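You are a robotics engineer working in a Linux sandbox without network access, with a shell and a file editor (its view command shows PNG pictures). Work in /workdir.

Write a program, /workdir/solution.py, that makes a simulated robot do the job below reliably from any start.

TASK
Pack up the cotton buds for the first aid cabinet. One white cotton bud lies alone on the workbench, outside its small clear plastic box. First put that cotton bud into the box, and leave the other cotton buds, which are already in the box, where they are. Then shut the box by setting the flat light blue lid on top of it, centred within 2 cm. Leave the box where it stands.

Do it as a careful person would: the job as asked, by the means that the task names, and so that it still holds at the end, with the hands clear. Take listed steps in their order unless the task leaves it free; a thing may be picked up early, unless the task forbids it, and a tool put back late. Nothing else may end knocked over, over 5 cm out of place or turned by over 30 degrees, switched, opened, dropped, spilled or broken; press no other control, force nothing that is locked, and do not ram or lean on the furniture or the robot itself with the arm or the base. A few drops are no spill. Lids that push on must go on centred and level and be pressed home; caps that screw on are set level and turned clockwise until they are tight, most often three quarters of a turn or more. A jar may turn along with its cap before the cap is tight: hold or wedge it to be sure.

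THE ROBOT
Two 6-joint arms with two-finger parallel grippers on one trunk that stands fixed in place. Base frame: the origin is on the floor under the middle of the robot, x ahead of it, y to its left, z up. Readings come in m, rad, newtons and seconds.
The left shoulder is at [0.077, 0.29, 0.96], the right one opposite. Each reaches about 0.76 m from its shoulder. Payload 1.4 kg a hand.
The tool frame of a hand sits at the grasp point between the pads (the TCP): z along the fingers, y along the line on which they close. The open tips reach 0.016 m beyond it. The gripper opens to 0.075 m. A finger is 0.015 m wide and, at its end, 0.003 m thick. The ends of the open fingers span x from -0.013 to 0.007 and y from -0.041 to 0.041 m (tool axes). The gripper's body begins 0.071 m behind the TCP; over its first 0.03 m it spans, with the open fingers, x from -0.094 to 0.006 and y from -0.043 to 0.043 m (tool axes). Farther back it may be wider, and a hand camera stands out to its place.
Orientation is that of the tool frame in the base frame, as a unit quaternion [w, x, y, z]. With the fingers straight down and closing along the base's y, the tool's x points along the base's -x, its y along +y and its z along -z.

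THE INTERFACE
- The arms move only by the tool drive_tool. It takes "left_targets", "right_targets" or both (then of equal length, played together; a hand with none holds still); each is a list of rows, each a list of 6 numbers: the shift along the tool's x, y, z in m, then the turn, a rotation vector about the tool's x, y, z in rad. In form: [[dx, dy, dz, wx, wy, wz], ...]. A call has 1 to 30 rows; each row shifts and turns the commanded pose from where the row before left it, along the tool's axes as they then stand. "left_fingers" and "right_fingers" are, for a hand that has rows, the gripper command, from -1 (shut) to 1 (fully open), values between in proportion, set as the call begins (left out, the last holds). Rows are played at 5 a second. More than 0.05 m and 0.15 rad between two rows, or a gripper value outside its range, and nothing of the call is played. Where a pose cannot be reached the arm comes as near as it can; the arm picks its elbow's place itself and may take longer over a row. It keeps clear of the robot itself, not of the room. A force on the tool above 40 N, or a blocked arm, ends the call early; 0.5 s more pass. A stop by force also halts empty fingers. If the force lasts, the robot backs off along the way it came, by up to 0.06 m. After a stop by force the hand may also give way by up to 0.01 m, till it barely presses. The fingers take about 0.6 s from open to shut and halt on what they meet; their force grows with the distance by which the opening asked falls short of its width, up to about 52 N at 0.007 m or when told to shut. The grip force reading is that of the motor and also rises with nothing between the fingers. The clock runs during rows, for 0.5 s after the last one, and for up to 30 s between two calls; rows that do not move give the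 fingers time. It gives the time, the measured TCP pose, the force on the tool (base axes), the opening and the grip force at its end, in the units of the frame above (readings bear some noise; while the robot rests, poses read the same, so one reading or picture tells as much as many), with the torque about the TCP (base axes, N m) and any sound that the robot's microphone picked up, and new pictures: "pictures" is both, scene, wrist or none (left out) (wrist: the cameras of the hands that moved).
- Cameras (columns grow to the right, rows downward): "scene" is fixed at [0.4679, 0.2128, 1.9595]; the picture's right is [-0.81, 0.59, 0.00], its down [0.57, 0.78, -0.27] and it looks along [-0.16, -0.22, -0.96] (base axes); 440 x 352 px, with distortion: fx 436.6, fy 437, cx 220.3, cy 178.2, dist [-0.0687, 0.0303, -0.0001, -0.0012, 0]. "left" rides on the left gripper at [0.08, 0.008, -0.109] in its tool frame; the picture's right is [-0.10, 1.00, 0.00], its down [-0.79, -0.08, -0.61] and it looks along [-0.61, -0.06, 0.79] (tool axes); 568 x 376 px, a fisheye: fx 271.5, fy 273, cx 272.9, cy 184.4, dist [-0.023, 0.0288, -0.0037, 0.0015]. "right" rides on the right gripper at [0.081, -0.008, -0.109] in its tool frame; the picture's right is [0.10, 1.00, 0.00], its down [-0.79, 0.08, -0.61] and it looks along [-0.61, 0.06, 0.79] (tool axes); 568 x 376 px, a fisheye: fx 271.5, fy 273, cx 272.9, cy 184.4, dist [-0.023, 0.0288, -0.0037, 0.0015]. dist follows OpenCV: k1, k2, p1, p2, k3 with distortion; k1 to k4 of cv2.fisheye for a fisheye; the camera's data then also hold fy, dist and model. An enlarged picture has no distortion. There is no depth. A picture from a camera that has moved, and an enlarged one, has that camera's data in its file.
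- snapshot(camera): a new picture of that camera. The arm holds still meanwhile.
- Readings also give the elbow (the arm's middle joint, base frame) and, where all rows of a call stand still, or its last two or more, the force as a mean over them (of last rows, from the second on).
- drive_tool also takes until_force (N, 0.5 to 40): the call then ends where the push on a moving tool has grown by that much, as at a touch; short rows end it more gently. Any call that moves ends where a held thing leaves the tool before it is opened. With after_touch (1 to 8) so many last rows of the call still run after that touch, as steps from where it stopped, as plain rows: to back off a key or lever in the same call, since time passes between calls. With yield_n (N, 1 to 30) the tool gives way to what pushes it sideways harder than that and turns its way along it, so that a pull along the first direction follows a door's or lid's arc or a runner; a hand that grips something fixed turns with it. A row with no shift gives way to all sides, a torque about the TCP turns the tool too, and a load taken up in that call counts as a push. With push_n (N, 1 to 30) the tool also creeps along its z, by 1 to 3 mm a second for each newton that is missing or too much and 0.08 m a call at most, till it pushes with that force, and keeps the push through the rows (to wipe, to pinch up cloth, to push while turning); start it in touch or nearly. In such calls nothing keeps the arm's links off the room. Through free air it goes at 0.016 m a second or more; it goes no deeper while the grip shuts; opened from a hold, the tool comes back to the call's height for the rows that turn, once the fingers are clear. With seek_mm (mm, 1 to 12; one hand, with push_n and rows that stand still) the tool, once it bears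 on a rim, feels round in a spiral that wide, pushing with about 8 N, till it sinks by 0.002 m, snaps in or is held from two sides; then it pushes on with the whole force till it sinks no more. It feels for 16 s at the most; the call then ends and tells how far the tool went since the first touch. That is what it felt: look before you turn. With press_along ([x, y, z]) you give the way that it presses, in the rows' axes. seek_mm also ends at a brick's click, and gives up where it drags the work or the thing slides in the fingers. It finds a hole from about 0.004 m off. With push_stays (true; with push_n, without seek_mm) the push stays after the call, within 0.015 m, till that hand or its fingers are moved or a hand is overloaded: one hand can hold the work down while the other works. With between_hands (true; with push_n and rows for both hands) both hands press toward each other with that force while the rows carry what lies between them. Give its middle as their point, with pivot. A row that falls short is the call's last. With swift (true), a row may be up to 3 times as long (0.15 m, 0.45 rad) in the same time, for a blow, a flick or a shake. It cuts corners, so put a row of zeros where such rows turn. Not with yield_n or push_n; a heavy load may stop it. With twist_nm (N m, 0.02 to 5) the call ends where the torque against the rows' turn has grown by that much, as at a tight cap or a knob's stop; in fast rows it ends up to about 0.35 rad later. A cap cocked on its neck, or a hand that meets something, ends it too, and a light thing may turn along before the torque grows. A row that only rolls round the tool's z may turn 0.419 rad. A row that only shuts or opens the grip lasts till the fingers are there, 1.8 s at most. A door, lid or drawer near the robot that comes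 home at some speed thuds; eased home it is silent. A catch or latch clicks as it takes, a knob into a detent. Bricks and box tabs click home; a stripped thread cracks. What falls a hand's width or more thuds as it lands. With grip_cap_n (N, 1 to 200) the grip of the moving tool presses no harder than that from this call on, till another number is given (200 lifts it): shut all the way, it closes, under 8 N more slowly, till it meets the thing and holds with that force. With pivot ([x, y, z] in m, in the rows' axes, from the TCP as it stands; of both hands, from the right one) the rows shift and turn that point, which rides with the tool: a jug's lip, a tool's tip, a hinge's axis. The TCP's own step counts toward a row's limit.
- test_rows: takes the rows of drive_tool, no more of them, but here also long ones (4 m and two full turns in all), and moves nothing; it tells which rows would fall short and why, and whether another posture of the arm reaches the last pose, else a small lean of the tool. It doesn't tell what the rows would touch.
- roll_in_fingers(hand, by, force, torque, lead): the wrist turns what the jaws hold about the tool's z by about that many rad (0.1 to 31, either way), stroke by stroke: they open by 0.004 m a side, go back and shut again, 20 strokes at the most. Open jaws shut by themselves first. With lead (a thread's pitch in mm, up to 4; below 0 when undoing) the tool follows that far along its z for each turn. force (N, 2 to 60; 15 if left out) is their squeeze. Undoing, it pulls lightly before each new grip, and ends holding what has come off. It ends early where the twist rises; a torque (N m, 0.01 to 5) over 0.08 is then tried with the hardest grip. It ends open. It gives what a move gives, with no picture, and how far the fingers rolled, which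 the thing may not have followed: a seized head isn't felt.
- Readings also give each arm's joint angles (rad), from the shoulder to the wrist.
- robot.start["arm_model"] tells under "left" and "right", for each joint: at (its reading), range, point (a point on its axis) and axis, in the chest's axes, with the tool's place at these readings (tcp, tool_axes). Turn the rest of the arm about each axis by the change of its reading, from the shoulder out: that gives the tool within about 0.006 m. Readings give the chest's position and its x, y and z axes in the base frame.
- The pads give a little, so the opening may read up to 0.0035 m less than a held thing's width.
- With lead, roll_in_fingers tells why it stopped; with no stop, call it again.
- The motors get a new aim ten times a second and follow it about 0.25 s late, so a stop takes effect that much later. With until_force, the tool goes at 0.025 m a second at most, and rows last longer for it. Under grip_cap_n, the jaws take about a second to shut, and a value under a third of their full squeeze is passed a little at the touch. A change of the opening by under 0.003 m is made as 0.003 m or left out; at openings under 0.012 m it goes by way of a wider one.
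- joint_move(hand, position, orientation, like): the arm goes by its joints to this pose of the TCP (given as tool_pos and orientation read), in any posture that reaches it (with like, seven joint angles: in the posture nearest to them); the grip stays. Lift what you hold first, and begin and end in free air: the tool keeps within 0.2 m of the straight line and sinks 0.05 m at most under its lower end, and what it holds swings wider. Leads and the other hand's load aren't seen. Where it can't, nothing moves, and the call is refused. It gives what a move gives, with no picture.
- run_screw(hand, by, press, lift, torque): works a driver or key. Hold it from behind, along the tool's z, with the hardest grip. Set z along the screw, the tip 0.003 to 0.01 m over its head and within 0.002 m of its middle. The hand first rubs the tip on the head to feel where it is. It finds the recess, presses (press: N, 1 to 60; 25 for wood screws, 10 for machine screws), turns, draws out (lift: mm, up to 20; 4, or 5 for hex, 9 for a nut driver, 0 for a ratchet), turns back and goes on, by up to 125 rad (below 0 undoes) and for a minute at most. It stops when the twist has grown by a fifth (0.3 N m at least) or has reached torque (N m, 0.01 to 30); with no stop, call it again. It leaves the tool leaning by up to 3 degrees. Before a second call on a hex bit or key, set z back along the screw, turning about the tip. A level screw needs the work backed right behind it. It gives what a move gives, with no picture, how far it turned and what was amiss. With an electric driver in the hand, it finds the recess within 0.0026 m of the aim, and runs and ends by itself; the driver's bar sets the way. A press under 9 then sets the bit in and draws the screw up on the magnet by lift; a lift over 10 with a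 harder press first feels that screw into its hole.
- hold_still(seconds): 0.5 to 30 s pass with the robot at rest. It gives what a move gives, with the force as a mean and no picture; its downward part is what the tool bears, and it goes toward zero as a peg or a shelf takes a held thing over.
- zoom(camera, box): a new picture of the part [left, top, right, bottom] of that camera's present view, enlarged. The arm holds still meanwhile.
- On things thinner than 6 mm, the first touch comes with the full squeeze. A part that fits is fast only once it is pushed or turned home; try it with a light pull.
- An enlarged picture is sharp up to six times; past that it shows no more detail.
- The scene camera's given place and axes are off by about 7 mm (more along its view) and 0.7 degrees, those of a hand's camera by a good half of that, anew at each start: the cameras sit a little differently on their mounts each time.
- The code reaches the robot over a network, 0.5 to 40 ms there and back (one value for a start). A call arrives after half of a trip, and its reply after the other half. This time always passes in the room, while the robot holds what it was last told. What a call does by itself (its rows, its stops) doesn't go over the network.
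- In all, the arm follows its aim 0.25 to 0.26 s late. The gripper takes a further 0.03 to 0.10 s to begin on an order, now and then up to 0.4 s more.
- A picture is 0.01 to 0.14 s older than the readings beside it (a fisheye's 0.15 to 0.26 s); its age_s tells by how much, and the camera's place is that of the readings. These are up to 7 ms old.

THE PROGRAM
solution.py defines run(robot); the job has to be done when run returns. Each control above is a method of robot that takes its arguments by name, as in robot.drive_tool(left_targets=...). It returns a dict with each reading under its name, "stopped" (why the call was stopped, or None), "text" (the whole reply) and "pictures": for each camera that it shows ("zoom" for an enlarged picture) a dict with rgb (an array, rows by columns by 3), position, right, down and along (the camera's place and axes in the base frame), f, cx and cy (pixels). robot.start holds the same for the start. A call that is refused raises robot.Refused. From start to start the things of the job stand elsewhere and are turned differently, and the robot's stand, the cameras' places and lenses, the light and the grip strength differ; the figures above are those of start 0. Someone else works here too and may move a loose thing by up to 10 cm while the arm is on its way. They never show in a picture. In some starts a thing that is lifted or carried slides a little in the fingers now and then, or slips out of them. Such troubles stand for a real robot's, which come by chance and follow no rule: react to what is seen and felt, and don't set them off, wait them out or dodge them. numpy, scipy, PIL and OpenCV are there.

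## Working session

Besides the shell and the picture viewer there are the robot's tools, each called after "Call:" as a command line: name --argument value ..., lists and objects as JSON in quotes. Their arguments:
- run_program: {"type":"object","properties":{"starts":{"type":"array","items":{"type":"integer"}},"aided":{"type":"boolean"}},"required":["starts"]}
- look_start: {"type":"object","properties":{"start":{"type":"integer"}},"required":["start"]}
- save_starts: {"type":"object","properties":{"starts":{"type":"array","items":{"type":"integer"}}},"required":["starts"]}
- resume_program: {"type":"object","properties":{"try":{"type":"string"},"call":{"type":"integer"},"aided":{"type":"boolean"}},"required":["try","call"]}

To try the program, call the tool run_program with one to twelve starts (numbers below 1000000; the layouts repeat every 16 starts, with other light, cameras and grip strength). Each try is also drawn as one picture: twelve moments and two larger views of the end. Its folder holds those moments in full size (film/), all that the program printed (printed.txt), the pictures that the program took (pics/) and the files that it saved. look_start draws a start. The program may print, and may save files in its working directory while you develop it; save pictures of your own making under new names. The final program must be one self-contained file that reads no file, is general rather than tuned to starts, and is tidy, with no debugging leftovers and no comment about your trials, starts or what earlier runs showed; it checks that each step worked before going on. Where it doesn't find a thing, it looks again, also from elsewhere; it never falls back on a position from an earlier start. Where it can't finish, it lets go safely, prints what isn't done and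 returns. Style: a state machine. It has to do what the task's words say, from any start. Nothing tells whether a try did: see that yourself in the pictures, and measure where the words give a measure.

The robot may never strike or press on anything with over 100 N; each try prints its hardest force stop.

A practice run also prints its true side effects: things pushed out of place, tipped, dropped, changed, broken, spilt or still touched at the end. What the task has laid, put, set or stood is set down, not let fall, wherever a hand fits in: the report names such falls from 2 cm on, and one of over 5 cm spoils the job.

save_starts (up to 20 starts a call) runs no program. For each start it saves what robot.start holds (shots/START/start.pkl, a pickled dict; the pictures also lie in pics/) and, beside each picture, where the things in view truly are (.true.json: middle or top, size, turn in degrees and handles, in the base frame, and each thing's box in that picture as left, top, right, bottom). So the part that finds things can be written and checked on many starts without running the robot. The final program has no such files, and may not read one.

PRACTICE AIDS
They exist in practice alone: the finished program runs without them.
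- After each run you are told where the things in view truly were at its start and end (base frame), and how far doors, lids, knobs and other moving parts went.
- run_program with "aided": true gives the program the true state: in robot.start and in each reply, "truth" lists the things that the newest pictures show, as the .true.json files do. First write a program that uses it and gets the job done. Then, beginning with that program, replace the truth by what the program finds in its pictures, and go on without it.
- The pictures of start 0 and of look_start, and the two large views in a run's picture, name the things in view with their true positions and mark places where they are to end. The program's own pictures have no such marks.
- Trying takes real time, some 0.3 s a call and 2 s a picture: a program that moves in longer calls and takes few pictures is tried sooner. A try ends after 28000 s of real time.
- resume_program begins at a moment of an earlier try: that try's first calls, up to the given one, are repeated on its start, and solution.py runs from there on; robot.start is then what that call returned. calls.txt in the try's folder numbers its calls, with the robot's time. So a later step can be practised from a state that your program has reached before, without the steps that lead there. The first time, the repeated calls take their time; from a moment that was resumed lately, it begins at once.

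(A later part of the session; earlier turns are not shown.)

```bash
cd /workdir; cat parts/70_job.py
```

```text
# ---------------------------------------------------------------- the job

PARK = {"left": (0.27, 0.47, 1.0), "right": (0.27, -0.47, 1.0)}
LOOKOUTS = ((0.42, -0.08), (0.42, 0.14), (0.56, 0.03), (0.42, 0.34), (0.56, 0.24), (0.42, -0.28))
SEATED = BOX[2] + LID[2] - LID_SKIRT    # how high the top of the shut lid is
BUD_OPENING = 0.016
BUD_RELEASE = 0.007                     # how far above the floor the opening fingers just clear the other buds
MOST_SURVEYS = 18
MOST_CLEARINGS = 2
MOST_HOOKINGS = 3
AWKWARD = 2.5                           # the cost of a grip on the lid from which the lid is first slid clear
PRESS = 0.025                           # how far below the lid's top the soft arm aims to slide it
HOOK_DEPTH = 0.0045                     # how far below the box's rim the lid's hooked corner is held
RISE = 0.009                            # how much higher than that corner the next corners are held
PLAY = 0.0008                           # between the skirt and the box, on each side


class Job:
    """A state machine: each state is a method that returns the next one."""

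    def __init__(self, robot):
        self.robot = robot
        self.faults = (Trouble, robot.Refused, ValueError, cv2.error)    # the last two come of pictures that nothing fits
        self.arms = [Arm(robot, side) for side in PARK]
        self.parked = set()
        self.seen = self.clutter = None
        self.box = None           # where the box was last seen
        self.doubted = None       # where it was expected when a hand camera missed it
        self.lid_home = None      # where the lid last lay on the bench
        self.others = 0           # how many buds the box holds without the lone one
        self.brought = False      # whether the lone bud has been over the box
        self.bud_in = False
        self.surveys = self.clearings = self.hookings = 0
        self.shut_at = None       # where the lid was left on the box
        self.tried = []           # the grips chosen for the thing in hand
        self.arm = None           # the arm at work
        self.origin = None        # where it took what it holds
        self.width = 0.0          # how wide that thing is
        self.shape = None         # points on that thing
        self.held = None          # that thing, in the frame of the tips
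        self.goal = None          # where that thing is to go
        self.corner = None        # the corner of the lid that goes onto the box first
        self.drawn = None         # the least that this corner has been outside its seat, along and across

    def run(self):
        state = self.survey
        while state is not None:
            try:
                state = state()
            except self.faults as fault:
                print("Trouble:", fault)
                state = self.recover

    # ---- states

    def survey(self):
        self.surveys += 1
        if self.surveys > MOST_SURVEYS:
            return self.give_up
        self.park()
        self.seen = Survey(self.robot, self.seen)
        if self.missing():
            return self.look_around
        return self.decide

    def look_around(self):
        """Looks for what the scene camera does not show with a hand camera, from one place after another."""
        seen = self.seen
        hints = [thing[:2, 3] for thing in (seen.box, self.box) if thing is not None]
        for spot in hints[:1] + list(LOOKOUTS):
            arm = self.look_at(spot)
            if arm is None:
                continue
            view = arm.picture()
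            if not arm.locate(view, seen.bench):
                continue
            if seen.lid is None:
                seen.seek_lid(view)
            if seen.height != seen.bench.height:
                return self.survey
            seen.seek_buds(view, spot, 0.16, arm.close_up)
            if not self.missing():
                break
        return self.decide

    def decide(self):
        seen = self.seen
        if seen.lid is None:
            raise Trouble("the lid is not to be seen")
        if not self.covered():
            if seen.box is None:
                raise Trouble("the box is not to be seen")
            self.box = seen.box
        self.clutter = Clutter(seen.bench, self.box, seen.lid)
        if self.covered():
            if self.shut_at is not None and apart(seen.lid, self.shut_at) < 0.005:
                return self.report
            self.shut_at = None
            return self.pick_lid
        self.shut_at = None
        if self.bud_counted_in() or (self.brought and not seen.loose):
            self.bud_in = True
            return self.pick_lid
        if not seen.loose:
            raise Trouble("the lone cotton bud is not to be seen")
        self.bud_in, self.others = False, max(self.others, len(seen.boxed))
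        return self.pick_bud

    def pick_bud(self):
        seen = self.seen
        bud = seen.loose[len(self.tried) % len(seen.loose)]
        place = raised(free_place(self.box, seen.boxed), BUD_RELEASE)
        depth = BUD[2] / 2 - TOUCH
        choice = choose_grip(self.arms, self.clutter, bud, place, depth, [0], BUD_OPENING, self.tried)
        if choice is None:
            raise Trouble("neither arm reaches both the cotton bud and the box")
        arm, bud, self.goal, grip = choice
        bud = self.bud_near(self.approach(arm, bud @ grip), bud)
        arm.move(raised(bud @ grip, 0.025), pace=0.015, opening=BUD_OPENING)
        bud = self.bud_near(arm.look(seen.bench), bud)
        arm.settle(raised(bud @ grip, 0.012), 0.002, 0.003)
        for push in (0.002, 0.003, 0.004):
            arm.glide(raised(bud @ grip, -push))
            view = arm.look(seen.bench)
            if arm.pose[2, 3] < (bud @ grip)[2, 3] + 0.0005:
                break
        bud, match = fit_near_half(view, bud, 4, 2)
        if match < 0.7 or abs(apply(np.linalg.inv(arm.pose), bud[:3, 3])[1]) > 0.006:
            raise Trouble("the cotton bud is not between the fingers")
        self.origin, self.width, self.shape = raised(arm.pose, 0.003), 0.0, BUD_AXIS[::12]
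        along = apply(np.linalg.inv(bud), arm.pose[:3, 3])[0]
        arm.grip(0, grip_cap_n=20)
        self.held = np.linalg.inv(pose(position=(along, 0, 0)) @ grip)
        arm.glide(self.at_height(arm.pose, CARRY), steps=3)
        self.check_bud(arm.look(seen.bench))
        return self.carry_bud

    def carry_bud(self):
        """Brings the bud in over a long side of the box, where it could not catch on the rim if it fell."""
        arm = self.arm
        above = self.at_height(self.hand_for(self.goal), CARRY)
        sides = [nudged(above, np.r_[self.box[:3, 1] * side * (BOX[1] / 2 + 0.02), 0, 0, 0]) for side in (-1, 1)]
        load, body = apply(self.held, self.shape), hand_body(0)
        self.carry(min(sides, key=lambda hand: self.clutter.risk([hand], body) + self.clutter.overhang([hand], load)))
        self.check_bud(arm.look(self.seen.bench), sure=False)
        self.brought = True
        arm.move(self.at_height(self.hand_for(self.goal), CARRY), pace=0.01)
        return self.lay_bud

    def lay_bud(self):
        arm, seen = self.arm, self.seen
        self.check_box(arm.look(seen.bench))
        for _ in range(5):
            arm.settle(self.at_height(self.hand_for(self.goal), BOX[2] + 0.007), 0.001, 0.002)
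            self.check_bud(arm.look(seen.bench), sure=False)
            if arm.is_at(self.at_height(self.hand_for(self.goal), BOX[2] + 0.007), 0.0015, 0.003):
                break
        arm.settle(raised(self.hand_for(self.goal), 0.006), 0.0012, 0.003)
        self.check_bud(arm.look(seen.bench), sure=False)
        arm.settle(self.hand_for(self.goal), 0.0015, 0.0015)
        self.check_bud(arm.look(seen.bench))
        bud = arm.pose @ self.held
        if not in_box(bud, self.box) or bud[2, 3] > self.goal[2, 3] + 0.005:
            raise Trouble("the cotton bud does not go down into the box")
        arm.grip(0.015)
        self.origin, self.tried, self.bud_in = None, [], True
        return self.survey

    def pick_lid(self):
        """Takes the lid for the box. If it lies badly on the box, it is laid aside first."""
        seen = self.seen
        aside = self.covered() and self.lid_home is not None
        place = self.lid_home if aside else raised(self.box, SEATED)
        depth, slides = LID[2] - 0.002, np.arange(-0.032, 0.033, 0.008)
        may_clear = self.clearings < MOST_CLEARINGS and not self.covered() and tilt_of(seen.lid) < 0.05
        choice = choose_grip(self.arms, self.clutter, seen.lid, place, depth, slides, FULL_OPENING, self.tried,
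                             AWKWARD if may_clear else np.inf)
        if choice is None and may_clear:
            return self.clear_lid
        if choice is None:
            raise Trouble("neither arm reaches both the lid and its place")
        arm, lid, self.goal, grip = choice
        lid = self.lid_near(self.approach(arm, lid @ grip), lid)
        if self.is_seated(lid):
            self.shut_at = lid
            return self.survey
        arm.move(raised(lid @ grip, 0.025), pace=0.015)
        lid = self.lid_near(arm.look(seen.bench), lid)
        arm.settle(raised(lid @ grip, 0.012), 0.0015, 0.003)
        lid = self.lid_near(arm.look(seen.bench), lid)
        arm.settle(raised(lid @ grip, 0.012), 0.002, 0.005)
        arm.settle(lid @ grip, 0.003, 0.001)
        self.origin, self.width, self.shape = arm.pose, LID[1], LID_TOP - (0, 0, LID[2])
        arm.grip(0, grip_cap_n=25)
        self.held = np.linalg.inv(arm.pose) @ lid
        self.held[1, 3] = 0
        self.check_lid(arm.look(seen.bench))
        arm.glide(self.at_height(arm.pose, CARRY), steps=3)
        self.check_lid(arm.look(seen.bench))
        if aside:
            self.origin = self.hand_for(self.goal)
            return self.recover
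        if np.linalg.inv(self.held)[2, 3] > -0.002:
            raise Trouble("the lid is sliding out of the fingers")
        if tilt_of(lid) < 0.05:
            self.lid_home = lid
        return self.carry_lid

    def clear_lid(self):
        """Slides a lid that is awkward to grip into the clear, with the shut fingers resting on its top."""
        self.clearings, self.tried = self.clearings + 1, []
        lid = self.seen.lid
        top, shift = flat_pose(*lid[:3, 3], 0), choose_shift(self.arms, self.clutter, lid)
        choice = choose_grip(self.arms, self.clutter, top, nudged(top, shift), -TOUCH, (-0.015, 0), 0, [])
        if choice is None:
            raise Trouble("neither arm reaches the lid")
        arm, top, _, grip = choice
        self.lid_near(self.approach(arm, top @ grip), lid)
        arm.move(raised(top @ grip, 0.02), pace=0.015, opening=0)
        self.lid_near(arm.look(self.seen.bench), lid)
        pressed = raised(top @ grip, -PRESS)
        arm.move(pressed, nudged(pressed, shift), pace=0.004)
        return self.survey

    def carry_lid(self):
        """Brings the lid over the box. Should it sag on the way, it is levelled before it can strike the rim."""
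        arm = self.arm
        self.carry(self.hand_for(self.goal), short=True)
        self.check_lid(arm.look(self.seen.bench))
        lid = arm.pose @ self.held
        arm.move(self.at_height(self.hand_for(flat_pose(*lid[:3, 3], yaw_of(lid))), CARRY), pace=0.01)
        self.carry(self.hand_for(self.goal))
        view = arm.look(self.seen.bench)
        self.check_lid(view)
        self.check_box(view, apply(arm.pose @ self.held, LID_BLOCK))
        hands = {corner: self.hand_for(hooked(self.goal, corner, 0, 0, RISE)) for corner in ((-1, -1), (-1, 1))}
        self.corner = max(hands, key=lambda corner: arm.chain.slack([arm.aim(hands[corner])]))
        self.drawn = np.full(2, -PLAY)
        return self.hook_lid if self.hookings < MOST_HOOKINGS else self.lay_lid

    def hook_lid(self):
        """Tips the lid and lowers the skirt of one corner outside the box."""
        self.hookings += 1
        self.bring_lid(hooked(self.goal, self.corner, 0.0025, -0.005, RISE), 0.0015, 0.0025)
        self.bring_lid(hooked(self.goal, self.corner, 0.0025, HOOK_DEPTH, RISE), 0.0015, 0.001)
        return self.draw_lid

    def draw_lid(self):
        """Draws the hooked corner snug against the box."""
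        for _ in range(3):
            if not self.is_hooked():
                break
            snug = self.draw(0.0009, HOOK_DEPTH, RISE)
            if snug and self.is_hooked():
                return self.lower_lid
        return self.hook_again

    def lower_lid(self):
        """Levels the lid while it keeps drawing, so that the far sides of its skirt clear the box."""
        self.draw(0.003, LID_SKIRT, 0)
        proud = apply(self.off_goal(), LID_CORNERS)[:, 2].max()
        return self.centre_lid if proud < 0.0035 else self.hook_again

    def centre_lid(self):
        """Takes the box back by the few millimetres that the lid has drawn it along."""
        self.arm.glide(self.hand_for(raised(self.goal, 0.0005)), steps=5)
        return self.release_lid

    def hook_again(self):
        """The second attempt follows at once; before any other, the box is looked at anew."""
        if self.hookings > 1:
            raise Trouble("the lid does not go down over the box")
        return self.hook_lid

    def lay_lid(self):
        """The last resort: sets the lid down level on the middle of the box."""
        self.bring_lid(raised(self.goal, LID_SKIRT + 0.005), 0.001, 0.002)
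        self.arm.glide(self.hand_for(raised(self.goal, 0.003)))
        return self.release_lid

    def release_lid(self):
        arm = self.arm
        lid = arm.pose @ self.held
        arm.grip(FULL_OPENING)
        self.origin = None
        arm.move(raised(arm.pose, 0.03), pace=0.01)
        lid = self.lid_near(arm.look(self.seen.bench), lid)
        if not self.is_seated(lid) and self.hookings < MOST_HOOKINGS:
            raise Trouble("the lid does not sit right on the box")
        self.shut_at = lid
        return self.survey

    def recover(self):
        """Sets down what the arm may hold where it took it, and lets go in any case."""
        arm, origin, self.origin = self.arm, self.origin, None
        if origin is None:
            return self.survey
        try:
            if abs(arm.opening - self.width) < 0.01:
                arm.move(self.at_height(arm.pose, CARRY), pace=0.01)
                self.carry(origin)
                arm.locate(arm.picture(), self.seen.bench)
                arm.settle(raised(origin, 0.012), 0.002, 0.003)
                arm.glide(origin)
        finally:
            arm.grip(arm.opening + 0.016)
        return self.survey

    def give_up(self):
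        with contextlib.suppress(*self.faults):
            self.park()
        return self.report

    def report(self):
        if not self.bud_in:
            print("Not done: the lone cotton bud is not in the box.")
        if self.shut_at is None:
            print("Not done: the lid does not shut the box.")
        elif not self.is_seated(self.shut_at):
            print("Not quite done: the lid lies on the box, but its skirt is not down all round.")
        elif self.bud_in:
            print("Done: the cotton bud is in the box and the lid is on.")

    # ---- what the states share

    def covered(self):
        """Whether the lid lies or leans on the box."""
        if self.box is None or self.seen.lid is None:
            return False
        return inset(apply(self.seen.lid, LID_TOP), self.box, BOX).max() > 0.003

    def bud_counted_in(self):
        """Whether the box holds one bud more, and either it was laid there or none lies about."""
        return 0 < self.others < len(self.seen.boxed) and (self.bud_in or not self.seen.loose)

    def missing(self):
        """Whether something that the next step needs has not been seen."""
        seen = self.seen
        if seen.lid is None or self.covered():
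            return seen.lid is None
        return not self.bud_counted_in() and (not seen.loose or seen.row < FULL_ROW - BUD[1])

    def is_seated(self, lid):
        return abs(lid[2, 3] - self.seen.height - SEATED) < 0.0015 and tilt_of(lid) < 0.03

    def is_hooked(self):
        low = low_corner(self.corner)
        return (apply(self.off_goal(), low) - low)[2] < LID_SKIRT - 0.002

    def off_goal(self):
        """The held thing in the frame of its goal."""
        return np.linalg.inv(self.goal) @ self.arm.pose @ self.held

    def hand_for(self, place):
        """Where the hand has to be for the held thing to be at that place."""
        return place @ np.linalg.inv(self.held)

    def at_height(self, hand, height):
        return raised(hand, self.seen.height + height - hand[2, 3])

    def park(self, but=None):
        for arm in self.arms:
            if arm is but or arm.side in self.parked:
                continue
            goal = nudged(pose(hand_rotation(0, 0.3), PARK[arm.side]), arm.offset)
            if self.clutter is not None and arm.pose[2, 3] < self.seen.height + TALLEST:
                self.withdraw(arm)
                arm.move(*choose_way(arm, self.clutter, goal), pace=0.04)
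            else:
                arm.move(goal, pace=0.04)
            arm.rest_at(goal)
            self.parked.add(arm.side)

    def withdraw(self, arm):
        clear = self.at_height(arm.pose, max(arm.pose[2, 3] - self.seen.height, CARRY + 0.01))
        for back in (0.025, 0.05, 0.08):
            away = self.at_height(stood_off(clear, back), max(clear[2, 3] - self.seen.height, 0.09))
            if arm.chain.slack([arm.aim(away)]) > 0.15:
                break
        arm.move(clear, away, pace=0.015)

    def carry(self, hand, short=False):
        """Carries the held thing to above where the hand would set it down, or stops short of the box."""
        arm, load = self.arm, apply(self.held, self.shape)
        via, goal = choose_way(arm, self.clutter, self.at_height(hand, CARRY), load)
        way = straight(arm.pose, via, 0.015, 0.09) + straight(via, goal, 0.015, 0.09)
        arm.move(*itertools.takewhile(lambda at: not short or inset(apply(at, load), self.box, BOX).max() < -0.005, way))

    def bring_lid(self, place, sideways, upwards):
        """Brings the held lid to within so much of that place, as the hand camera sees it."""
        arm = self.arm
        for _ in range(3):
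            arm.settle(self.hand_for(place), sideways, upwards)
            self.check_lid(arm.look(self.seen.bench))
            if arm.is_at(self.hand_for(place), sideways + 0.0005, upwards + 0.0005):
                break

    def draw(self, farther, depth, rise):
        """Draws the hooked corner farther than it has been, since the light box gives way.

        Tells whether it still bears on the box both ways."""
        arm, low = self.arm, low_corner(self.corner)
        place = hooked(self.goal, self.corner, self.drawn - farther, depth, rise)
        arm.glide(self.hand_for(place), onward=-(self.goal[:3, :2] * self.corner).T)
        self.check_lid(arm.look(self.seen.bench))
        outside = (apply(self.off_goal(), low) - low)[:2] * self.corner
        self.drawn = np.minimum(self.drawn, outside)
        return np.all(outside < self.drawn + 0.0006)

    def look_at(self, spot):
        """Brings a hand camera over that spot, high above all things. Returns its arm, or None if none reaches."""
        height = self.seen.height + TALLEST + 0.02
        for arm, lean in itertools.product(sorted(self.arms, key=lambda arm: -spot[1] * PARK[arm.side][1]), (20, 30)):
            way = unit(np.subtract(spot, arm.chain.points[0, :2]))
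            hand = pose(hand_rotation(np.arctan2(way[1], way[0]), np.radians(lean)), (*(spot - 0.06 * way), height))
            if arm.chain.slack(straight(arm.reading, arm.aim(hand), 0.05, 0.3)) > 0.2:
                self.park(but=arm)
                self.parked.discard(arm.side)
                arm.move(hand, pace=0.04, opening=FULL_OPENING)
                return arm
        return None

    def approach(self, arm, pick):
        """Brings the open hand to where it sees the thing, and returns that view."""
        self.park(but=arm)
        self.parked.discard(arm.side)
        self.arm = arm
        arm.move(*choose_way(arm, self.clutter, stood_off(pick)), pace=0.04, opening=FULL_OPENING)
        for lower, swing in ((0.01, 0), (0.02, 0.15), (0.02, -0.15), (0.01, 0.3), (0, 0)):
            arm.find_tips()
            if arm.mount is not None:
                break
            arm.look(self.seen.bench)
            arm.move(nudged(stood_off(pick), np.array([0, 0, -lower, 0, 0, swing])))
        view = arm.look(self.seen.bench)
        if arm.chain.slack([arm.aim(pick), arm.aim(self.at_height(pick, CARRY))]) < 0.18:
            raise Trouble(f"the {arm.side} arm would be stretched too far")
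        return view

    def bud_near(self, view, bud):
        bud, match = fit_bud(view, bud, 8, 4)
        if match < 0.75:
            raise Trouble("the cotton bud is no longer where it was")
        return bud

    def lid_near(self, view, lid):
        """A wide search follows a lid that has shifted; a narrow one is not misled by other edges."""
        fits = [fit_lid(view, lid, (0.005,) * 3 + (0.05,) * 3, reaches) for reaches in ((16, 6, 3), (6, 3))]
        lid, sides = max(fits, key=lambda fit: fit[1].sum())
        if np.sort(sides)[1] < 0.3 or sides.mean() < 0.45:
            raise Trouble("the lid is not where it should be")
        return lid

    def check_bud(self, view, sure=True):
        """Sees how far the bud has sunk in the fingers. In front of other buds it shows poorly."""
        expected = self.arm.pose @ self.held
        bud, match = fit_near_half(view, expected, 10, 1, slide=(0, 0, 0.7))
        near = np.linalg.norm(difference(bud, expected)[:3]) < 0.004
        if self.arm.opening < 0.0008:
            raise Trouble("the cotton bud is not in the fingers")
        if match > 0.8 and near:
            self.held = np.linalg.inv(self.arm.pose) @ bud
        elif match > 0.8 or sure and (match < 0.45 or not near):
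            raise Trouble("the cotton bud has shifted in the fingers")

    def check_lid(self, view):
        if abs(self.arm.opening - LID[1]) > 0.005:
            raise Trouble("the lid is not in the fingers")
        self.held = np.linalg.inv(self.arm.pose) @ self.lid_near(view, self.arm.pose @ self.held)

    def check_box(self, view, cover=None):
        """A box that was missed before and then found unmoved is merely hard to see from here."""
        if self.doubted is not None and apart(self.doubted, self.box) < 0.003:
            return
        if not box_stands(view, self.seen.boxed, cover):
            self.doubted = self.box
            raise Trouble("the box is no longer where it was")


def run(robot):
    Job(robot).run()
```

```bash
cd /workdir; sed -n 80,207p runs/037_start4030/out.txt | grep -vE "look " | cut -c1-190
```

```text
[149 140s] == pick_lid
[149 140s]   grip left yaw -90 -> 0 lean 20 slide -16 cpu 2.1
[149 140s]   way [0. 0. 0. 0. 0. 0.]
[153 151s]   tips [-3.19  2.68 -1.54 -0.02  0.01 -0.02]
[155 152s]   lid [388.5  -59.87 803.4  -17.02  -5.59 -90.12] d [ 0.05 -0.2  -1.48  0.03  6.23 -1.54] [1.   1.   1.   0.73]
[158 155s]   lid [388.42 -60.   803.36 -16.21  -6.03 -90.13] d [-0.08 -0.13 -0.03  0.23 -0.79  0.11] [1. 1. 1. 1.]
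[165 160s]   glide [ -0.02  -3.73 -13.51  -0.17  -0.59   0.14] err [ 0.06 -0.66  0.5  -0.15  0.07 -0.14]
[167 161s]   lid [388.47 -59.9  803.43 -16.42  -5.84 -90.1 ] d [ 0.05  0.1   0.06 -0.01  0.25 -0.01] [1. 1. 1. 1.]
[174 167s]   glide [ -0.47   0.75 -12.35   0.06   0.13   0.07] err [ 0.24 -0.32  0.66  0.04 -0.03 -0.02]
[177 170s]   lid [387.91 -60.12 803.45 -16.47  -5.68 -90.23] d [-0.49  0.45 -0.13  0.09  0.12 -0.06] [0.9 1.  0.9 1. ]
[177 170s]   lid-goal [-105.04 -126.75   14.42  -16.58   -5.53  -90.26]
[180 173s]   glide [ 0.    0.   27.84  0.    0.    0.  ] err [ 1.14 -0.5   0.05 -0.   -0.15  0.05]
[182 174s]   lid [388.76 -60.57 830.35 -13.76  -4.28 -90.48] d [-0.04 -0.09 -0.47  2.62 -0.75 -0.16] [0.97 1.   0.93 1.  ]
[182 174s]   lid-goal [-104.12 -127.21   41.31  -13.88   -4.12  -90.51]
[182 174s] == recover
[183 175s]   way [-60.   0.   0.   0.   0.   0.]
[193 187s]   glide [  2.9    0.82 -33.49   0.19   0.32   0.82] err [-2.02  0.99 -1.08  0.23  0.5  -0.13]
[197 190s]   glide [ 2.02 -0.99  1.08 -0.23 -0.5   0.13] err [ 0.31 -0.16  0.6   0.07  0.03  0.07]
[204 195s]   glide [ -0.31   0.16 -12.6   -0.07  -0.03  -0.07] err [-0.16 -0.26  0.6   0.07 -0.08  0.07]
[205 197s] == survey
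[206 200s]   way [   0. -120.    0.    0.    0.    0.]
[210 204s]   lid [493.5   67.23 789.63   0.     0.     0.32] d [-0.5  -0.77 -6.89  0.    0.    0.32] [1. 1. 1. 1.]
[218 204s]   rim [ 0.   -0.2   0.34] [ 382.73 -122.92   90.4 ]
[218 204s]   h 0.7821156375491247 lid [493.5   67.23 789.63   0.     0.     0.32] box [ 382.73 -122.92  782.12    0.      0.     90.4 ] row 42.1 boxed [21.2, 15.2, 9.2, 3.1, -2.9, -8.9, -14.
[218 204s] == decide
[218 204s] == pick_lid
[218 204s]   grip left yaw 0 -> -90 lean 35 slide 16 cpu 1.3
[218 204s]   way [  90. -120.    0.    0.    0.    0.]
[222 215s]   tips [-5.32  2.81 -2.34  0.02 -0.01 -0.04]
[224 216s]   lid [493.25  67.53 789.58  -0.1   -0.1    0.11] d [-0.24  0.3  -0.04 -0.1  -0.1  -0.21] [0.93 0.13 1.   1.  ]
[227 219s]   lid [493.5   67.72 789.43  -0.24  -0.07   0.04] d [ 0.24  0.19 -0.16 -0.14  0.03 -0.08] [1. 1. 1. 1.]
[234 225s]   glide [  4.44   1.15 -15.17  -0.3   -0.19   0.12] err [-0.97  0.81 -0.54  0.12  0.3   0.06]
[236 225s]   lid [493.4   67.32 789.45  -0.02  -0.09   0.17] d [-0.09 -0.4   0.02  0.21 -0.02  0.13] [1. 1. 1. 1.]
[243 231s]   glide [  0.88  -0.79 -11.41  -0.05  -0.26  -0.12] err [ 0.73 -0.38  0.63 -0.21 -0.46  0.15]
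[246 234s]   lid [493.28  66.73 789.38  -0.03  -0.16  -0.01] d [-0.16 -0.38 -0.47  0.03 -0.1  -0.32] [0.93 1.   0.97 1.  ]
[246 234s]   lid-goal [-188.87  111.87  -15.93    0.1    -0.15   89.58]
[249 238s]   glide [ 0.    0.   37.42  0.    0.    0.  ] err [-0.3   0.57  0.28 -0.11 -0.   -0.04]
[251 239s]   lid [492.58  68.05 826.41  -0.11  -0.05  -0.23] d [-0.03 -0.    0.04  0.05 -0.05  0.02] [0.97 1.   0.97 0.9 ]
[251 239s]   lid-goal [-190.2   111.19   21.1    -0.05   -0.12   89.37]
[251 239s] == carry_lid
[251 239s]   way [-60.     0.     0.     0.06  -0.02 -44.69]
[254 245s]   lid [390.2  -17.96 825.22   0.25  -0.49 -88.69] d [ 0.06  0.12 -0.01  0.04  0.22 -0.04] [0.87 1.   0.93 1.  ]
[254 245s]   lid-goal [-104.91    8.21   19.9     0.47   -0.16    0.91]
[255 247s]   way [ 0. 60.  0.  0.  0.  0.]
[258 251s]   lid [ 381.97 -124.7   829.84   -3.44   -3.55  -90.25] d [-0.   -0.1  -1.41 -3.1   0.02 -0.16] [1.   1.   0.93 1.  ]
[258 251s]   lid-goal [ 1.77 -0.77 24.52  0.06 -4.45 -0.7 ]
[258 251s]   REL lid me [-0.76 -1.77 44.12] true [-1. -3. 44.] bias [0.24 1.23 0.12] tilt 4 box [0.38, -0.12, 0.791] -90.0 0
[258 251s]   stands True
[258 251s] == hook_lid
[265 257s]   glide [ 4.68  5.41 -4.31 -1.3   8.67  0.36] err [ 0.39 -0.17  0.9  -0.06 -0.01  0.07]
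[267 257s]   lid [ 384.74 -120.83  822.    -13.57   -1.02  -89.17] d [-0.3  -0.18 -1.61 -3.54 -0.16  0.5 ] [1.   1.   0.93 1.  ]
[267 257s]   lid-goal [-2.08  2.03 16.68 -8.04 -9.27  0.06]
[267 257s]   REL lid me [ 2.02  2.1  36.28] true [ 2.  1. 36.] bias [0.02 1.1  0.28] tilt 12 box [0.38, -0.12, 0.791] -90.0 0
[274 263s]   glide [ 2.08  1.69  2.08  3.52  0.57 -0.35] err [ 0.31 -0.32  0.11 -0.08  0.1  -0.17]
[276 264s]   lid [ 389.69 -118.38  823.51  -13.26    0.54  -89.04] d [-0.12 -0.08 -1.   -2.26 -0.03  0.34] [1.   1.   0.87 1.  ]
[276 264s]   lid-goal [-4.49  6.99 18.2  -8.83 -8.08  0.21]
[276 264s]   REL lid me [ 6.96  4.54 37.8 ] true [ 6.  3. 38.] bias [ 0.96  1.54 -0.2 ] tilt 12 box [0.38, -0.12, 0.791] -90.0 0
[283 269s]   glide [-2.84 -0.79  0.93  2.33 -0.24 -0.37] err [ 0.01 -0.38  0.79 -0.14 -0.04 -0.15]
[285 270s]   lid [ 387.26 -120.01  825.52  -11.3     2.06  -89.61] d [-0.01  0.01 -0.02  0.02 -0.05  0.  ] [1.  1.  1.  0.9]
[285 270s]   lid-goal [-2.88  4.55 20.2  -8.54 -5.86 -0.28]
[285 270s]   REL lid me [ 4.53  2.92 39.8 ] true [ 4.  2. 40.] bias [ 0.53  0.92 -0.2 ] tilt 10 box [0.38, -0.12, 0.791] -90.0 0
[292 275s]   glide [-0.23  0.78 -9.91  0.15  0.07  0.27] err [ 1.36 -1.64  0.61 -0.29 -0.14  0.1 ]
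[296 278s]   glide [-1.36  1.64 -0.61  0.29  0.14 -0.1 ] err [ 0.06  0.61  1.   -0.11 -0.17  0.01]
[300 281s]   glide [-0.06 -0.61 -1.    0.11  0.17 -0.01] err [-0.16  0.88  0.6   0.15 -0.07  0.06]
[302 282s]   lid [ 386.38 -118.6   816.45  -11.25    2.42  -89.32] d [ 0.01 -0.06 -0.04 -0.06  0.14  0.02] [1.  1.  1.  0.7]
[302 282s]   lid-goal [-4.3   3.68 11.13 -8.74 -5.6   0.01]
[302 282s]   REL lid me [ 3.65  4.32 30.73] true [ 3.  3. 31.] bias [ 0.65  1.32 -0.27] tilt 10 box [0.38, -0.12, 0.791] -90.0 0
[302 282s] == draw_lid
[309 288s]   glide [-3.6  -4.86 -0.76 -0.13 -0.14  0.01] err [-0.7  -0.37 -0.64  0.04  0.14  0.25]
[311 288s]   lid [ 382.46 -123.36  814.54  -11.32    2.19  -88.89] d [-0.   -0.    0.01 -0.   -0.01  0.  ] [1.   1.   0.97 0.67]
[311 288s]   lid-goal [ 0.43 -0.27  9.22 -8.64 -5.79  0.44]
[311 288s]   REL lid me [-0.26 -0.43 28.82] true [ 0. -1. 29.] bias [-0.26  0.57 -0.18] tilt 10 box [0.379, -0.121, 0.791] -90.0 0
[311 288s] == lower_lid
[318 294s]   glide [ -4.83  -3.74 -10.92   5.85  -8.6   -0.44] err [ 0.75 -1.39  3.11 -0.16 -0.13 -0.08]
[320 295s]   lid [ 376.49 -130.39  809.4    -0.33   -0.18  -89.96] d [ 0.01  0.04 -0.02  0.03 -0.05 -0.01] [0.9  1.   0.97 0.93]
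[320 295s]   lid-goal [ 7.42 -6.29  4.08 -0.1  -0.32 -0.36]
[320 295s]   REL lid me [-6.23 -7.46 23.68] true [-1. -1. 24.] bias [-5.23 -6.46 -0.32] tilt 0 box [0.374, -0.127, 0.791] -90.0 0
[320 295s] == hook_again
[320 295s] == hook_lid
[327 300s]   glide [10.19 10.92 17.35 -5.44  8.48  0.34] err [ 0.09  0.42  1.83 -0.09 -0.12  0.19]
[329 301s]   lid [ 385.3  -119.42  826.11  -10.9     1.99  -89.28] d [-0.01  0.    0.03  0.01 -0.    0.  ] [1.   1.   1.   0.77]
[329 301s]   lid-goal [-3.49  2.6  20.79 -8.24 -5.65  0.07]
[329 301s]   REL lid me [ 2.58  3.51 40.39] true [ 8.  7. 40.] bias [-5.42 -3.49  0.39] tilt 10 box [0.374, -0.124, 0.791] -89.0 0
[336 307s]   glide [  1.61   0.19 -10.43  -0.09   0.35  -0.08] err [-0.08 -1.2   1.96 -0.35 -0.11  0.03]
[340 310s]   glide [ 0.08  1.2  -1.96  0.35  0.11 -0.03] err [ 0.54 -0.04  0.85 -0.09 -0.17  0.12]
[342 310s]   lid [ 387.97 -118.73  816.37  -11.21    2.18  -89.28] d [-0.01 -0.   -0.01 -0.04  0.05  0.01] [1.   1.   0.97 0.67]
[342 310s]   lid-goal [-4.16  5.27 11.06 -8.56 -5.72  0.06]
[342 310s]   REL lid me [ 5.24  4.2  30.66] true [10.  7. 31.] bias [-4.76 -2.8  -0.34] tilt 10 box [0.374, -0.124, 0.791] -89.0 0
[342 310s] == draw_lid
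[349 316s]   glide [-10.38 -11.62  -0.72  -0.01   0.03  -0.06] err [ 0.12  0.61 -2.67 -0.    0.2   0.25]
[351 316s]   lid [ 379.65 -128.88  813.11  -11.25    2.43  -88.89] d [ 0.01 -0.01  0.05  0.12  0.04 -0.07] [1.   1.   1.   0.67]
[351 316s]   lid-goal [ 5.94 -3.12  7.79 -8.75 -5.6   0.45]
[351 316s]   REL lid me [-3.08 -5.96 27.39] true [ 2.  0. 27.] bias [-5.08 -5.96  0.39] tilt 10 box [0.374, -0.127, 0.791] -90.0 0
[358 322s]   glide [-2.16 -1.47  2.6  -0.17 -0.18 -0.43] err [-1.22  0.59 -1.3   0.15  0.04 -0.04]
[360 323s]   lid [ 376.1  -129.42  813.88  -11.21    2.37  -89.38] d [-0.01  0.02  0.02  0.04 -0.08  0.03] [1.  1.  1.  0.7]
[360 323s]   lid-goal [ 6.45 -6.68  8.56 -8.67 -5.61 -0.05]
[360 323s]   REL lid me [-6.63 -6.5  28.16] true [ 1.  0. 28.] bias [-7.63 -6.5   0.16] tilt 10 box [0.372, -0.128, 0.791] -89.0 0
[360 323s] == lower_lid
[367 328s]   glide [ -4.29  -3.98 -10.22   5.67  -8.63   0.05] err [ 1.68 -2.17  3.6  -0.42 -0.68  0.14]
[369 329s]   lid [ 372.66 -136.79  810.81   -0.1    -1.08  -89.47] d [ 0.02  0.05 -0.    0.05 -0.05  0.01] [1.   1.   0.97 0.97]
[369 329s]   lid-goal [ 13.79 -10.16   5.49   0.62  -0.75   0.13]
[369 329s]   REL lid me [-10.07 -13.87  25.09] true [ 0. -1. 25.] bias [-10.07 -12.87   0.09] tilt 1 box [0.37, -0.134, 0.792] -90.0 1
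[369 329s] == hook_again
[369 329s] TROUBLE the lid does not go down over the box
```

```bash
cd /workdir; cat parts/00_head.py parts/05_things.py parts/10_geometry.py parts/20_map.py
```

```text
import contextlib
import itertools

import cv2
import numpy as np
from scipy import ndimage, optimize
from scipy.spatial.transform import Rotation

# The things of the job: length, width, height (m).
BUD = (0.074, 0.0046, 0.0046)
BOX = (0.086, 0.056, 0.022)
LID = (0.090, 0.060, 0.0072)
BOX_FLOOR = 0.002
BOX_WALL = 0.0015
LID_SKIRT = 0.006
FULL_ROW = BOX[1] - 2 * (BOX_WALL + BUD[1])    # between the outer buds of a row that fills the box

# Tints in plain light: log(red / green), log(green / blue).
WOOD_TINT = (0.23, 0.78)
LID_TINT = (-0.10, -0.02)
# ---------------------------------------------------------------- geometry

SQUARE = np.array([[1, 1, 0], [-1, 1, 0], [-1, -1, 0], [1, -1, 0]]) / 2
HALF_TURN = np.diag([-1.0, -1.0, 1.0, 1.0])


def pose(rotation=np.eye(3), position=(0, 0, 0)):
    matrix = np.eye(4)
    matrix[:3, :3] = rotation
    matrix[:3, 3] = position
    return matrix


def turn(vector):
    return Rotation.from_rotvec(vector).as_matrix()


def turn_vector(rotation):
    return Rotation.from_matrix(rotation).as_rotvec()


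def flat_pose(x, y, z, yaw):
    return pose(turn([0, 0, yaw]), (x, y, z))


def yaw_of(matrix):
    return np.arctan2(matrix[1, 0], matrix[0, 0])


def tilt_of(matrix):
    return np.arccos(np.clip(matrix[2, 2], -1, 1))


def apply(matrix, points):
    return np.asarray(points) @ matrix[:3, :3].T + matrix[:3, 3]


def nudged(matrix, step):
    """The pose shifted by step[:3] and turned about its own origin by step[3:]."""
    return pose(turn(step[3:]) @ matrix[:3, :3], matrix[:3, 3] + step[:3])


def difference(goal, matrix):
    """The step that nudges matrix to goal."""
    return np.r_[goal[:3, 3] - matrix[:3, 3], turn_vector(goal[:3, :3] @ matrix[:3, :3].T)]


def apart(one, other):
    """The level distance between two poses."""
    return np.linalg.norm((one - other)[:2, 3])


def raised(matrix, height):
    return pose(matrix[:3, :3], matrix[:3, 3] + [0, 0, height])


def hand_rotation(heading, lean):
    """Fingers down and leaning towards heading, closing on a level line across it."""
    return turn([0, 0, heading]) @ turn([0, -lean, 0]) @ np.diag([-1.0, 1.0, -1.0])


def level_grid(middle, reach, cell):
    """Points on the level of middle, as far as reach to each side; rows run along x."""
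    xs, ys = (np.arange(-far, far + cell / 2, cell) for far in np.broadcast_to(reach, 2))
    return np.stack(np.broadcast_arrays(xs[:, None], ys[None, :], 0.0), axis=-1) + middle


def unit(vectors):
    return vectors / np.linalg.norm(vectors, axis=-1, keepdims=True)


def blur(image, sigma):
    return cv2.GaussianBlur(np.asarray(image, np.float32), (0, 0), sigma)


def disc(radius):
    return cv2.getStructuringElement(cv2.MORPH_ELLIPSE, (2 * radius + 1, 2 * radius + 1))


def sample(image, pixels, border=cv2.BORDER_CONSTANT):
    """Image values at sub-pixel places, given as an array of rows by columns by 2."""
    return cv2.remap(image, pixels.astype(np.float32), None, cv2.INTER_LINEAR, borderMode=border)


def chroma(rgb):
    light = np.log(np.asarray(rgb, np.float32) + 8)
    return np.stack([light[..., 0] - light[..., 1], light[..., 1] - light[..., 2]], axis=-1)


def white_balance(colours):
    """Gains that give the commonest warm colour, the bench top's, the tint of wood in plain light."""
    tint = chroma(colours)
    warm = (tint[:, 1] > 0.4) & (tint[:, 0] > 0) & (colours[:, 1] > 45)
    if warm.sum() < 50:
        return np.ones(3, np.float32)
    cast = np.median(tint[warm], axis=0) - WOOD_TINT
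    return np.exp([-cast[0], 0, cast[1]]).astype(np.float32)


class View:
    """A picture with its lens and the pose of its camera. Its colours are balanced by what lies below the camera."""

    def __init__(self, picture, gains=None):
        rgb = np.asarray(picture["rgb"], np.float32)
        self.size = np.array(rgb.shape[1::-1])
        axes = np.stack([picture["right"], picture["down"], picture["along"]], axis=1)
        self.pose = pose(Rotation.from_matrix(axes).as_matrix(), picture["position"])
        self.focal = np.array([picture["f"], picture.get("fy", picture["f"])])
        self.centre = np.array([picture["cx"], picture["cy"]]) - 0.5
        self.fisheye = picture.get("model") == "fisheye"
        self.dist = np.array(picture.get("dist", np.zeros(5)), float)
        if gains is None:
            grid = np.stack(np.meshgrid(*(np.arange(0, length, 3) for length in self.size)), axis=-1)
            gains = white_balance(blur(rgb, 1.0)[::3, ::3][self.rays(grid)[..., 2] < -0.57])
        self.gains, self.rgb = gains, (rgb + 8) * gains - 8

    @property
    def eye(self):
        return self.pose[:3, 3]

    def pixels(self, points):
        x, y, z = np.moveaxis((np.asarray(points) - self.eye) @ self.pose[:3, :3], -1, 0)
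        k = self.dist
        if self.fisheye:
            radius = np.hypot(x, y) + 1e-12
            angle = np.arctan2(radius, z)
            a2 = angle * angle
            gain = angle * (1 + a2 * (k[0] + a2 * (k[1] + a2 * (k[2] + a2 * k[3])))) / radius
            u, v = x * gain, y * gain
        else:
            x, y = x / np.maximum(z, 1e-3), y / np.maximum(z, 1e-3)
            r2 = x * x + y * y
            gain = 1 + r2 * (k[0] + r2 * (k[1] + r2 * k[4]))
            u = x * gain + 2 * k[2] * x * y + k[3] * (r2 + 2 * x * x)
            v = y * gain + 2 * k[3] * x * y + k[2] * (r2 + 2 * y * y)
        return np.stack([u, v], axis=-1) * self.focal + self.centre

    def rays(self, pixels):
        pixels = np.asarray(pixels, float)
        lens = np.array([[self.focal[0], 0, self.centre[0]], [0, self.focal[1], self.centre[1]], [0, 0, 1]])
        undistort = cv2.fisheye.undistortPoints if self.fisheye else cv2.undistortPoints
        flat = undistort(pixels.reshape(-1, 1, 2), lens, self.dist).reshape(pixels.shape)
        return unit(np.concatenate([flat, np.ones_like(flat[..., :1])], axis=-1)) @ self.pose[:3, :3].T

    def inside(self, pixels, margin=2):
        return np.all((pixels >= margin) & (pixels <= self.size - 1 - margin), axis=-1)


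def frame_around(view, points, margin):
    """The box of a picture that holds these points."""
    pixels = view.pixels(points)
    low = np.clip(pixels.min(axis=0) - margin, 0, view.size - 20)
    high = np.clip(pixels.max(axis=0) + margin, low + 20, view.size)
    return [int(value) for value in (*low, *high)]
# ---------------------------------------------------------------- the map of the bench top

CELL = 0.001
MIDDLE, REACH = (0.47, 0.05), (0.31, 0.47)    # the part of the room in front of the robot that is mapped


def wood_coloured(rgb):
    red, yellow = np.moveaxis(chroma(blur(rgb, 1.0)) - WOOD_TINT, -1, 0)
    return (np.abs(red) < 0.13) & (red - 0.3 * yellow < 0.085) & (yellow > -0.33) & (yellow < 0.45) & (rgb[..., 1] > 40)


def grain(rgb, mask, fine, coarse):
    """The pattern of the wood between two scales, without shading and with strong marks tamed."""
    light = np.log(np.asarray(rgb, np.float32) @ np.float32([0.3, 0.6, 0.1]) + 8)
    weight = mask.astype(np.float32)

    def smooth(image, sigma):
        return blur(image * weight, sigma) / (blur(weight, sigma) + 1e-6)

    band = smooth(light, fine) - smooth(light, coarse)
    band -= smooth(band, coarse)
    return 0.02 * np.tanh(band / 0.02) * weight


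class BenchMap:
    """The bench top from above, pieced together from the scene camera. Its frame is the job's frame."""

    def __init__(self, views, height):
        self.height = height
        self.eye = views[0].eye
        self.points = level_grid((*MIDDLE, height), REACH, CELL)
        total, weights = np.zeros(self.points.shape, np.float32), np.zeros(self.points.shape[:2], np.float32)
        for view in views:
            pixels = view.pixels(self.points)
            border = np.minimum(pixels, view.size - 1 - pixels).min(axis=-1)
            weight = np.clip((border - 1) / 20, 0, 1) * (view.focal[0] / 1000) ** 4
            total += sample(view.rgb, pixels) * weight[..., None]
            weights += weight
        self.rgb = total / (weights[..., None] + 1e-9)
        self.wood = wood_coloured(self.rgb)
        self.mask = cv2.erode(self.wood.astype(np.uint8), disc(2)) > 0
        self.grains = {scales: grain(self.rgb, self.mask, *scales) for scales in ((2.0, 7.0), (1.0, 4.0))}

    def pixels(self, points):
        """Where points show on the map, which so serves as a view."""
        rays = points - self.eye
        on_top = self.eye + rays * ((self.height - self.eye[2]) / rays[..., 2:])
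        return ((on_top - self.points[0, 0]) / CELL)[..., 1::-1]

    def inside(self, pixels, margin):
        return np.all((pixels >= margin) & (pixels < np.array(self.wood.shape[::-1]) - margin), axis=-1)

    def window(self, centre, reach):
        low = np.maximum(np.round((centre[:2] - reach - self.points[0, 0, :2]) / CELL).astype(int), 0)
        high = np.maximum(np.round((centre[:2] + reach - self.points[0, 0, :2]) / CELL).astype(int), low + 1)
        return slice(low[0], high[0]), slice(low[1], high[1])

    def seen_from(self, view, window, coarsest):
        """The view laid onto the map, and the cells where it shows wood sharply enough."""
        points = self.points[window]
        pixels = view.pixels(points)
        offset = points - view.eye
        footprint = (offset ** 2).sum(axis=-1) / np.abs(offset[..., 2]) / view.focal[0]
        valid = view.inside(pixels) & (footprint < coarsest)
        rgb = sample(blur(view.rgb, 0.7), pixels)
        return rgb, cv2.erode((wood_coloured(rgb) & valid).astype(np.uint8), disc(2)) > 0

    def slide(self, points, camera):
        """How far points of the top seem to move, in x and y, per step of the camera's pose."""
        rays = points - camera[:3, 3]
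        moves = np.concatenate([np.broadcast_to(np.eye(3), (len(rays), 3, 3)), np.cross(np.eye(3), rays[:, None])], axis=1)
        return moves[..., :2] - moves[..., 2:] * (rays[:, None, :2] / rays[:, None, 2:])

    def refine(self, view, scales, rounds):
        """Moves view.pose till the grain matches. Returns the match, which is 1 at best."""
        window = self.window(view.eye + 0.1 * view.pose[:3, 2], 0.22)
        theirs = self.grains[scales][window]
        their_slope = np.stack(np.gradient(theirs), axis=-1) / CELL
        for _ in range(rounds):
            rgb, mask = self.seen_from(view, window, 0.003)
            mask &= self.mask[window]
            ours = grain(rgb, mask, *scales)
            mask = cv2.erode(mask.astype(np.uint8), disc(2)) > 0
            if mask.sum() < 2000:
                return 0.0
            error = (ours * (theirs[mask].std() / ours[mask].std()) - theirs) * mask
            local = (blur(error ** 2, 5) / (blur(mask, 5) + 1e-6))[mask]
            weight = 1 / (local + np.median(local))
            slide = self.slide(self.points[window][mask], view.pose)
            our_slope = np.stack(np.gradient(ours), axis=-1) * (theirs[mask].std() / ours[mask].std() / CELL)
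            a = np.einsum("nij,nj->ni", slide, their_slope[mask])
            b = np.einsum("nij,nj->ni", slide, our_slope[mask])
            both = (a + b) / 2
            normal = (both * weight[:, None]).T @ both
            shared = (a * weight[:, None]).T @ b
            step = np.linalg.solve(0.3 * normal + 0.35 * (shared + shared.T), both.T @ (weight * error[mask]))
            largest = np.abs(slide.transpose(0, 2, 1) @ step).max()
            view.pose = nudged(view.pose, step * min(1, 0.004 / largest))
            if largest < 1e-4:
                break
        return unit(np.sqrt(weight) * ours[mask]) @ unit(np.sqrt(weight) * theirs[mask])

    def guesses(self, view, tilt, swing, rise, shift):
        """The likeliest camera poses within so many steps of tilt, swing and rise and so far a shift."""
        window = self.window(view.eye + 0.1 * view.pose[:3, 2], 0.2)
        rgb, mask = self.seen_from(view, window, 0.003)
        ours = np.tanh(grain(rgb, mask, 2.0, 7.0) / 0.006)[::2, ::2]
        theirs = np.tanh(self.grains[2.0, 7.0][window] / 0.006)[::2, ::2]
        pad = int(shift / (2 * CELL))
        theirs = np.pad(theirs, pad)
        corners = np.float32([[0.3, 0.3], [0.7, 0.3], [0.7, 0.7], [0.3, 0.7]]) * ours.shape
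        origin = self.points[window][0, 0]
        rays = (origin + np.c_[corners * 2 * CELL, np.zeros(4)] - view.eye)
        middle = np.array(np.nonzero(mask)).mean(axis=1) / 2 if mask.any() else corners.mean(axis=0)
        found = []
        for rx, ry, rz, dz in itertools.product(range(-tilt, tilt + 1), range(-tilt, tilt + 1), range(-swing, swing + 1), range(-rise, rise + 1)):
            camera = nudged(view.pose, np.array([0, 0, dz * 0.045 * -rays[0, 2], rx * 0.04, ry * 0.04, rz * 0.035]))
            turned = rays @ view.pose[:3, :3] @ camera[:3, :3].T
            landed = camera[:3, 3] + turned * (self.height - camera[2, 3]) / turned[:, 2:]
            landed = (landed - origin)[:, :2] / (2 * CELL)
            warp = cv2.getPerspectiveTransform(np.float32(corners[:, ::-1]), np.float32(landed[:, ::-1]))
            back = middle[::-1] - cv2.perspectiveTransform(middle[None, None, ::-1].copy(), warp)[0, 0]
            warp = np.array([[1, 0, back[0]], [0, 1, back[1]], [0, 0, 1]]) @ warp
            warped = cv2.warpPerspective(ours, warp, ours.shape[::-1])
            _, best, _, at = cv2.minMaxLoc(cv2.matchTemplate(theirs, warped, cv2.TM_CCORR))
            camera[:2, 3] += (np.array(at) - pad + back)[::-1] * 2 * CELL
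            found.append((best / (np.linalg.norm(warped) + 1e-9), camera))
        return [camera for _, camera in sorted(found, key=lambda item: -item[0])]

    def place(self, view):
        """Moves view.pose to where the view truly was taken. Tells whether that was found.

        A place farther along the grain matches fairly too, so a fair match has to hold against wider searches."""
        given = view.pose
        found, best = None, 0.42
        for search, enough in ((None, 0.69), ((1, 1, 1, 0.02), 0.62), ((2, 3, 2, 0.04), 0.0)):
            view.pose = given
            for guess in [given] if search is None else self.guesses(view, *search)[:4]:
                view.pose = guess
                self.refine(view, (2.0, 7.0), 25)
                match = self.refine(view, (1.0, 4.0), 12)
                step = difference(view.pose, given)
                if match > best and np.linalg.norm(step[:3]) < 0.05 and np.linalg.norm(step[3:]) < 0.17:
                    found, best = view.pose, match
                if best > 0.69:
                    break
            if best > enough:
                break
        view.pose = given if found is None else found
        return found is not None
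```

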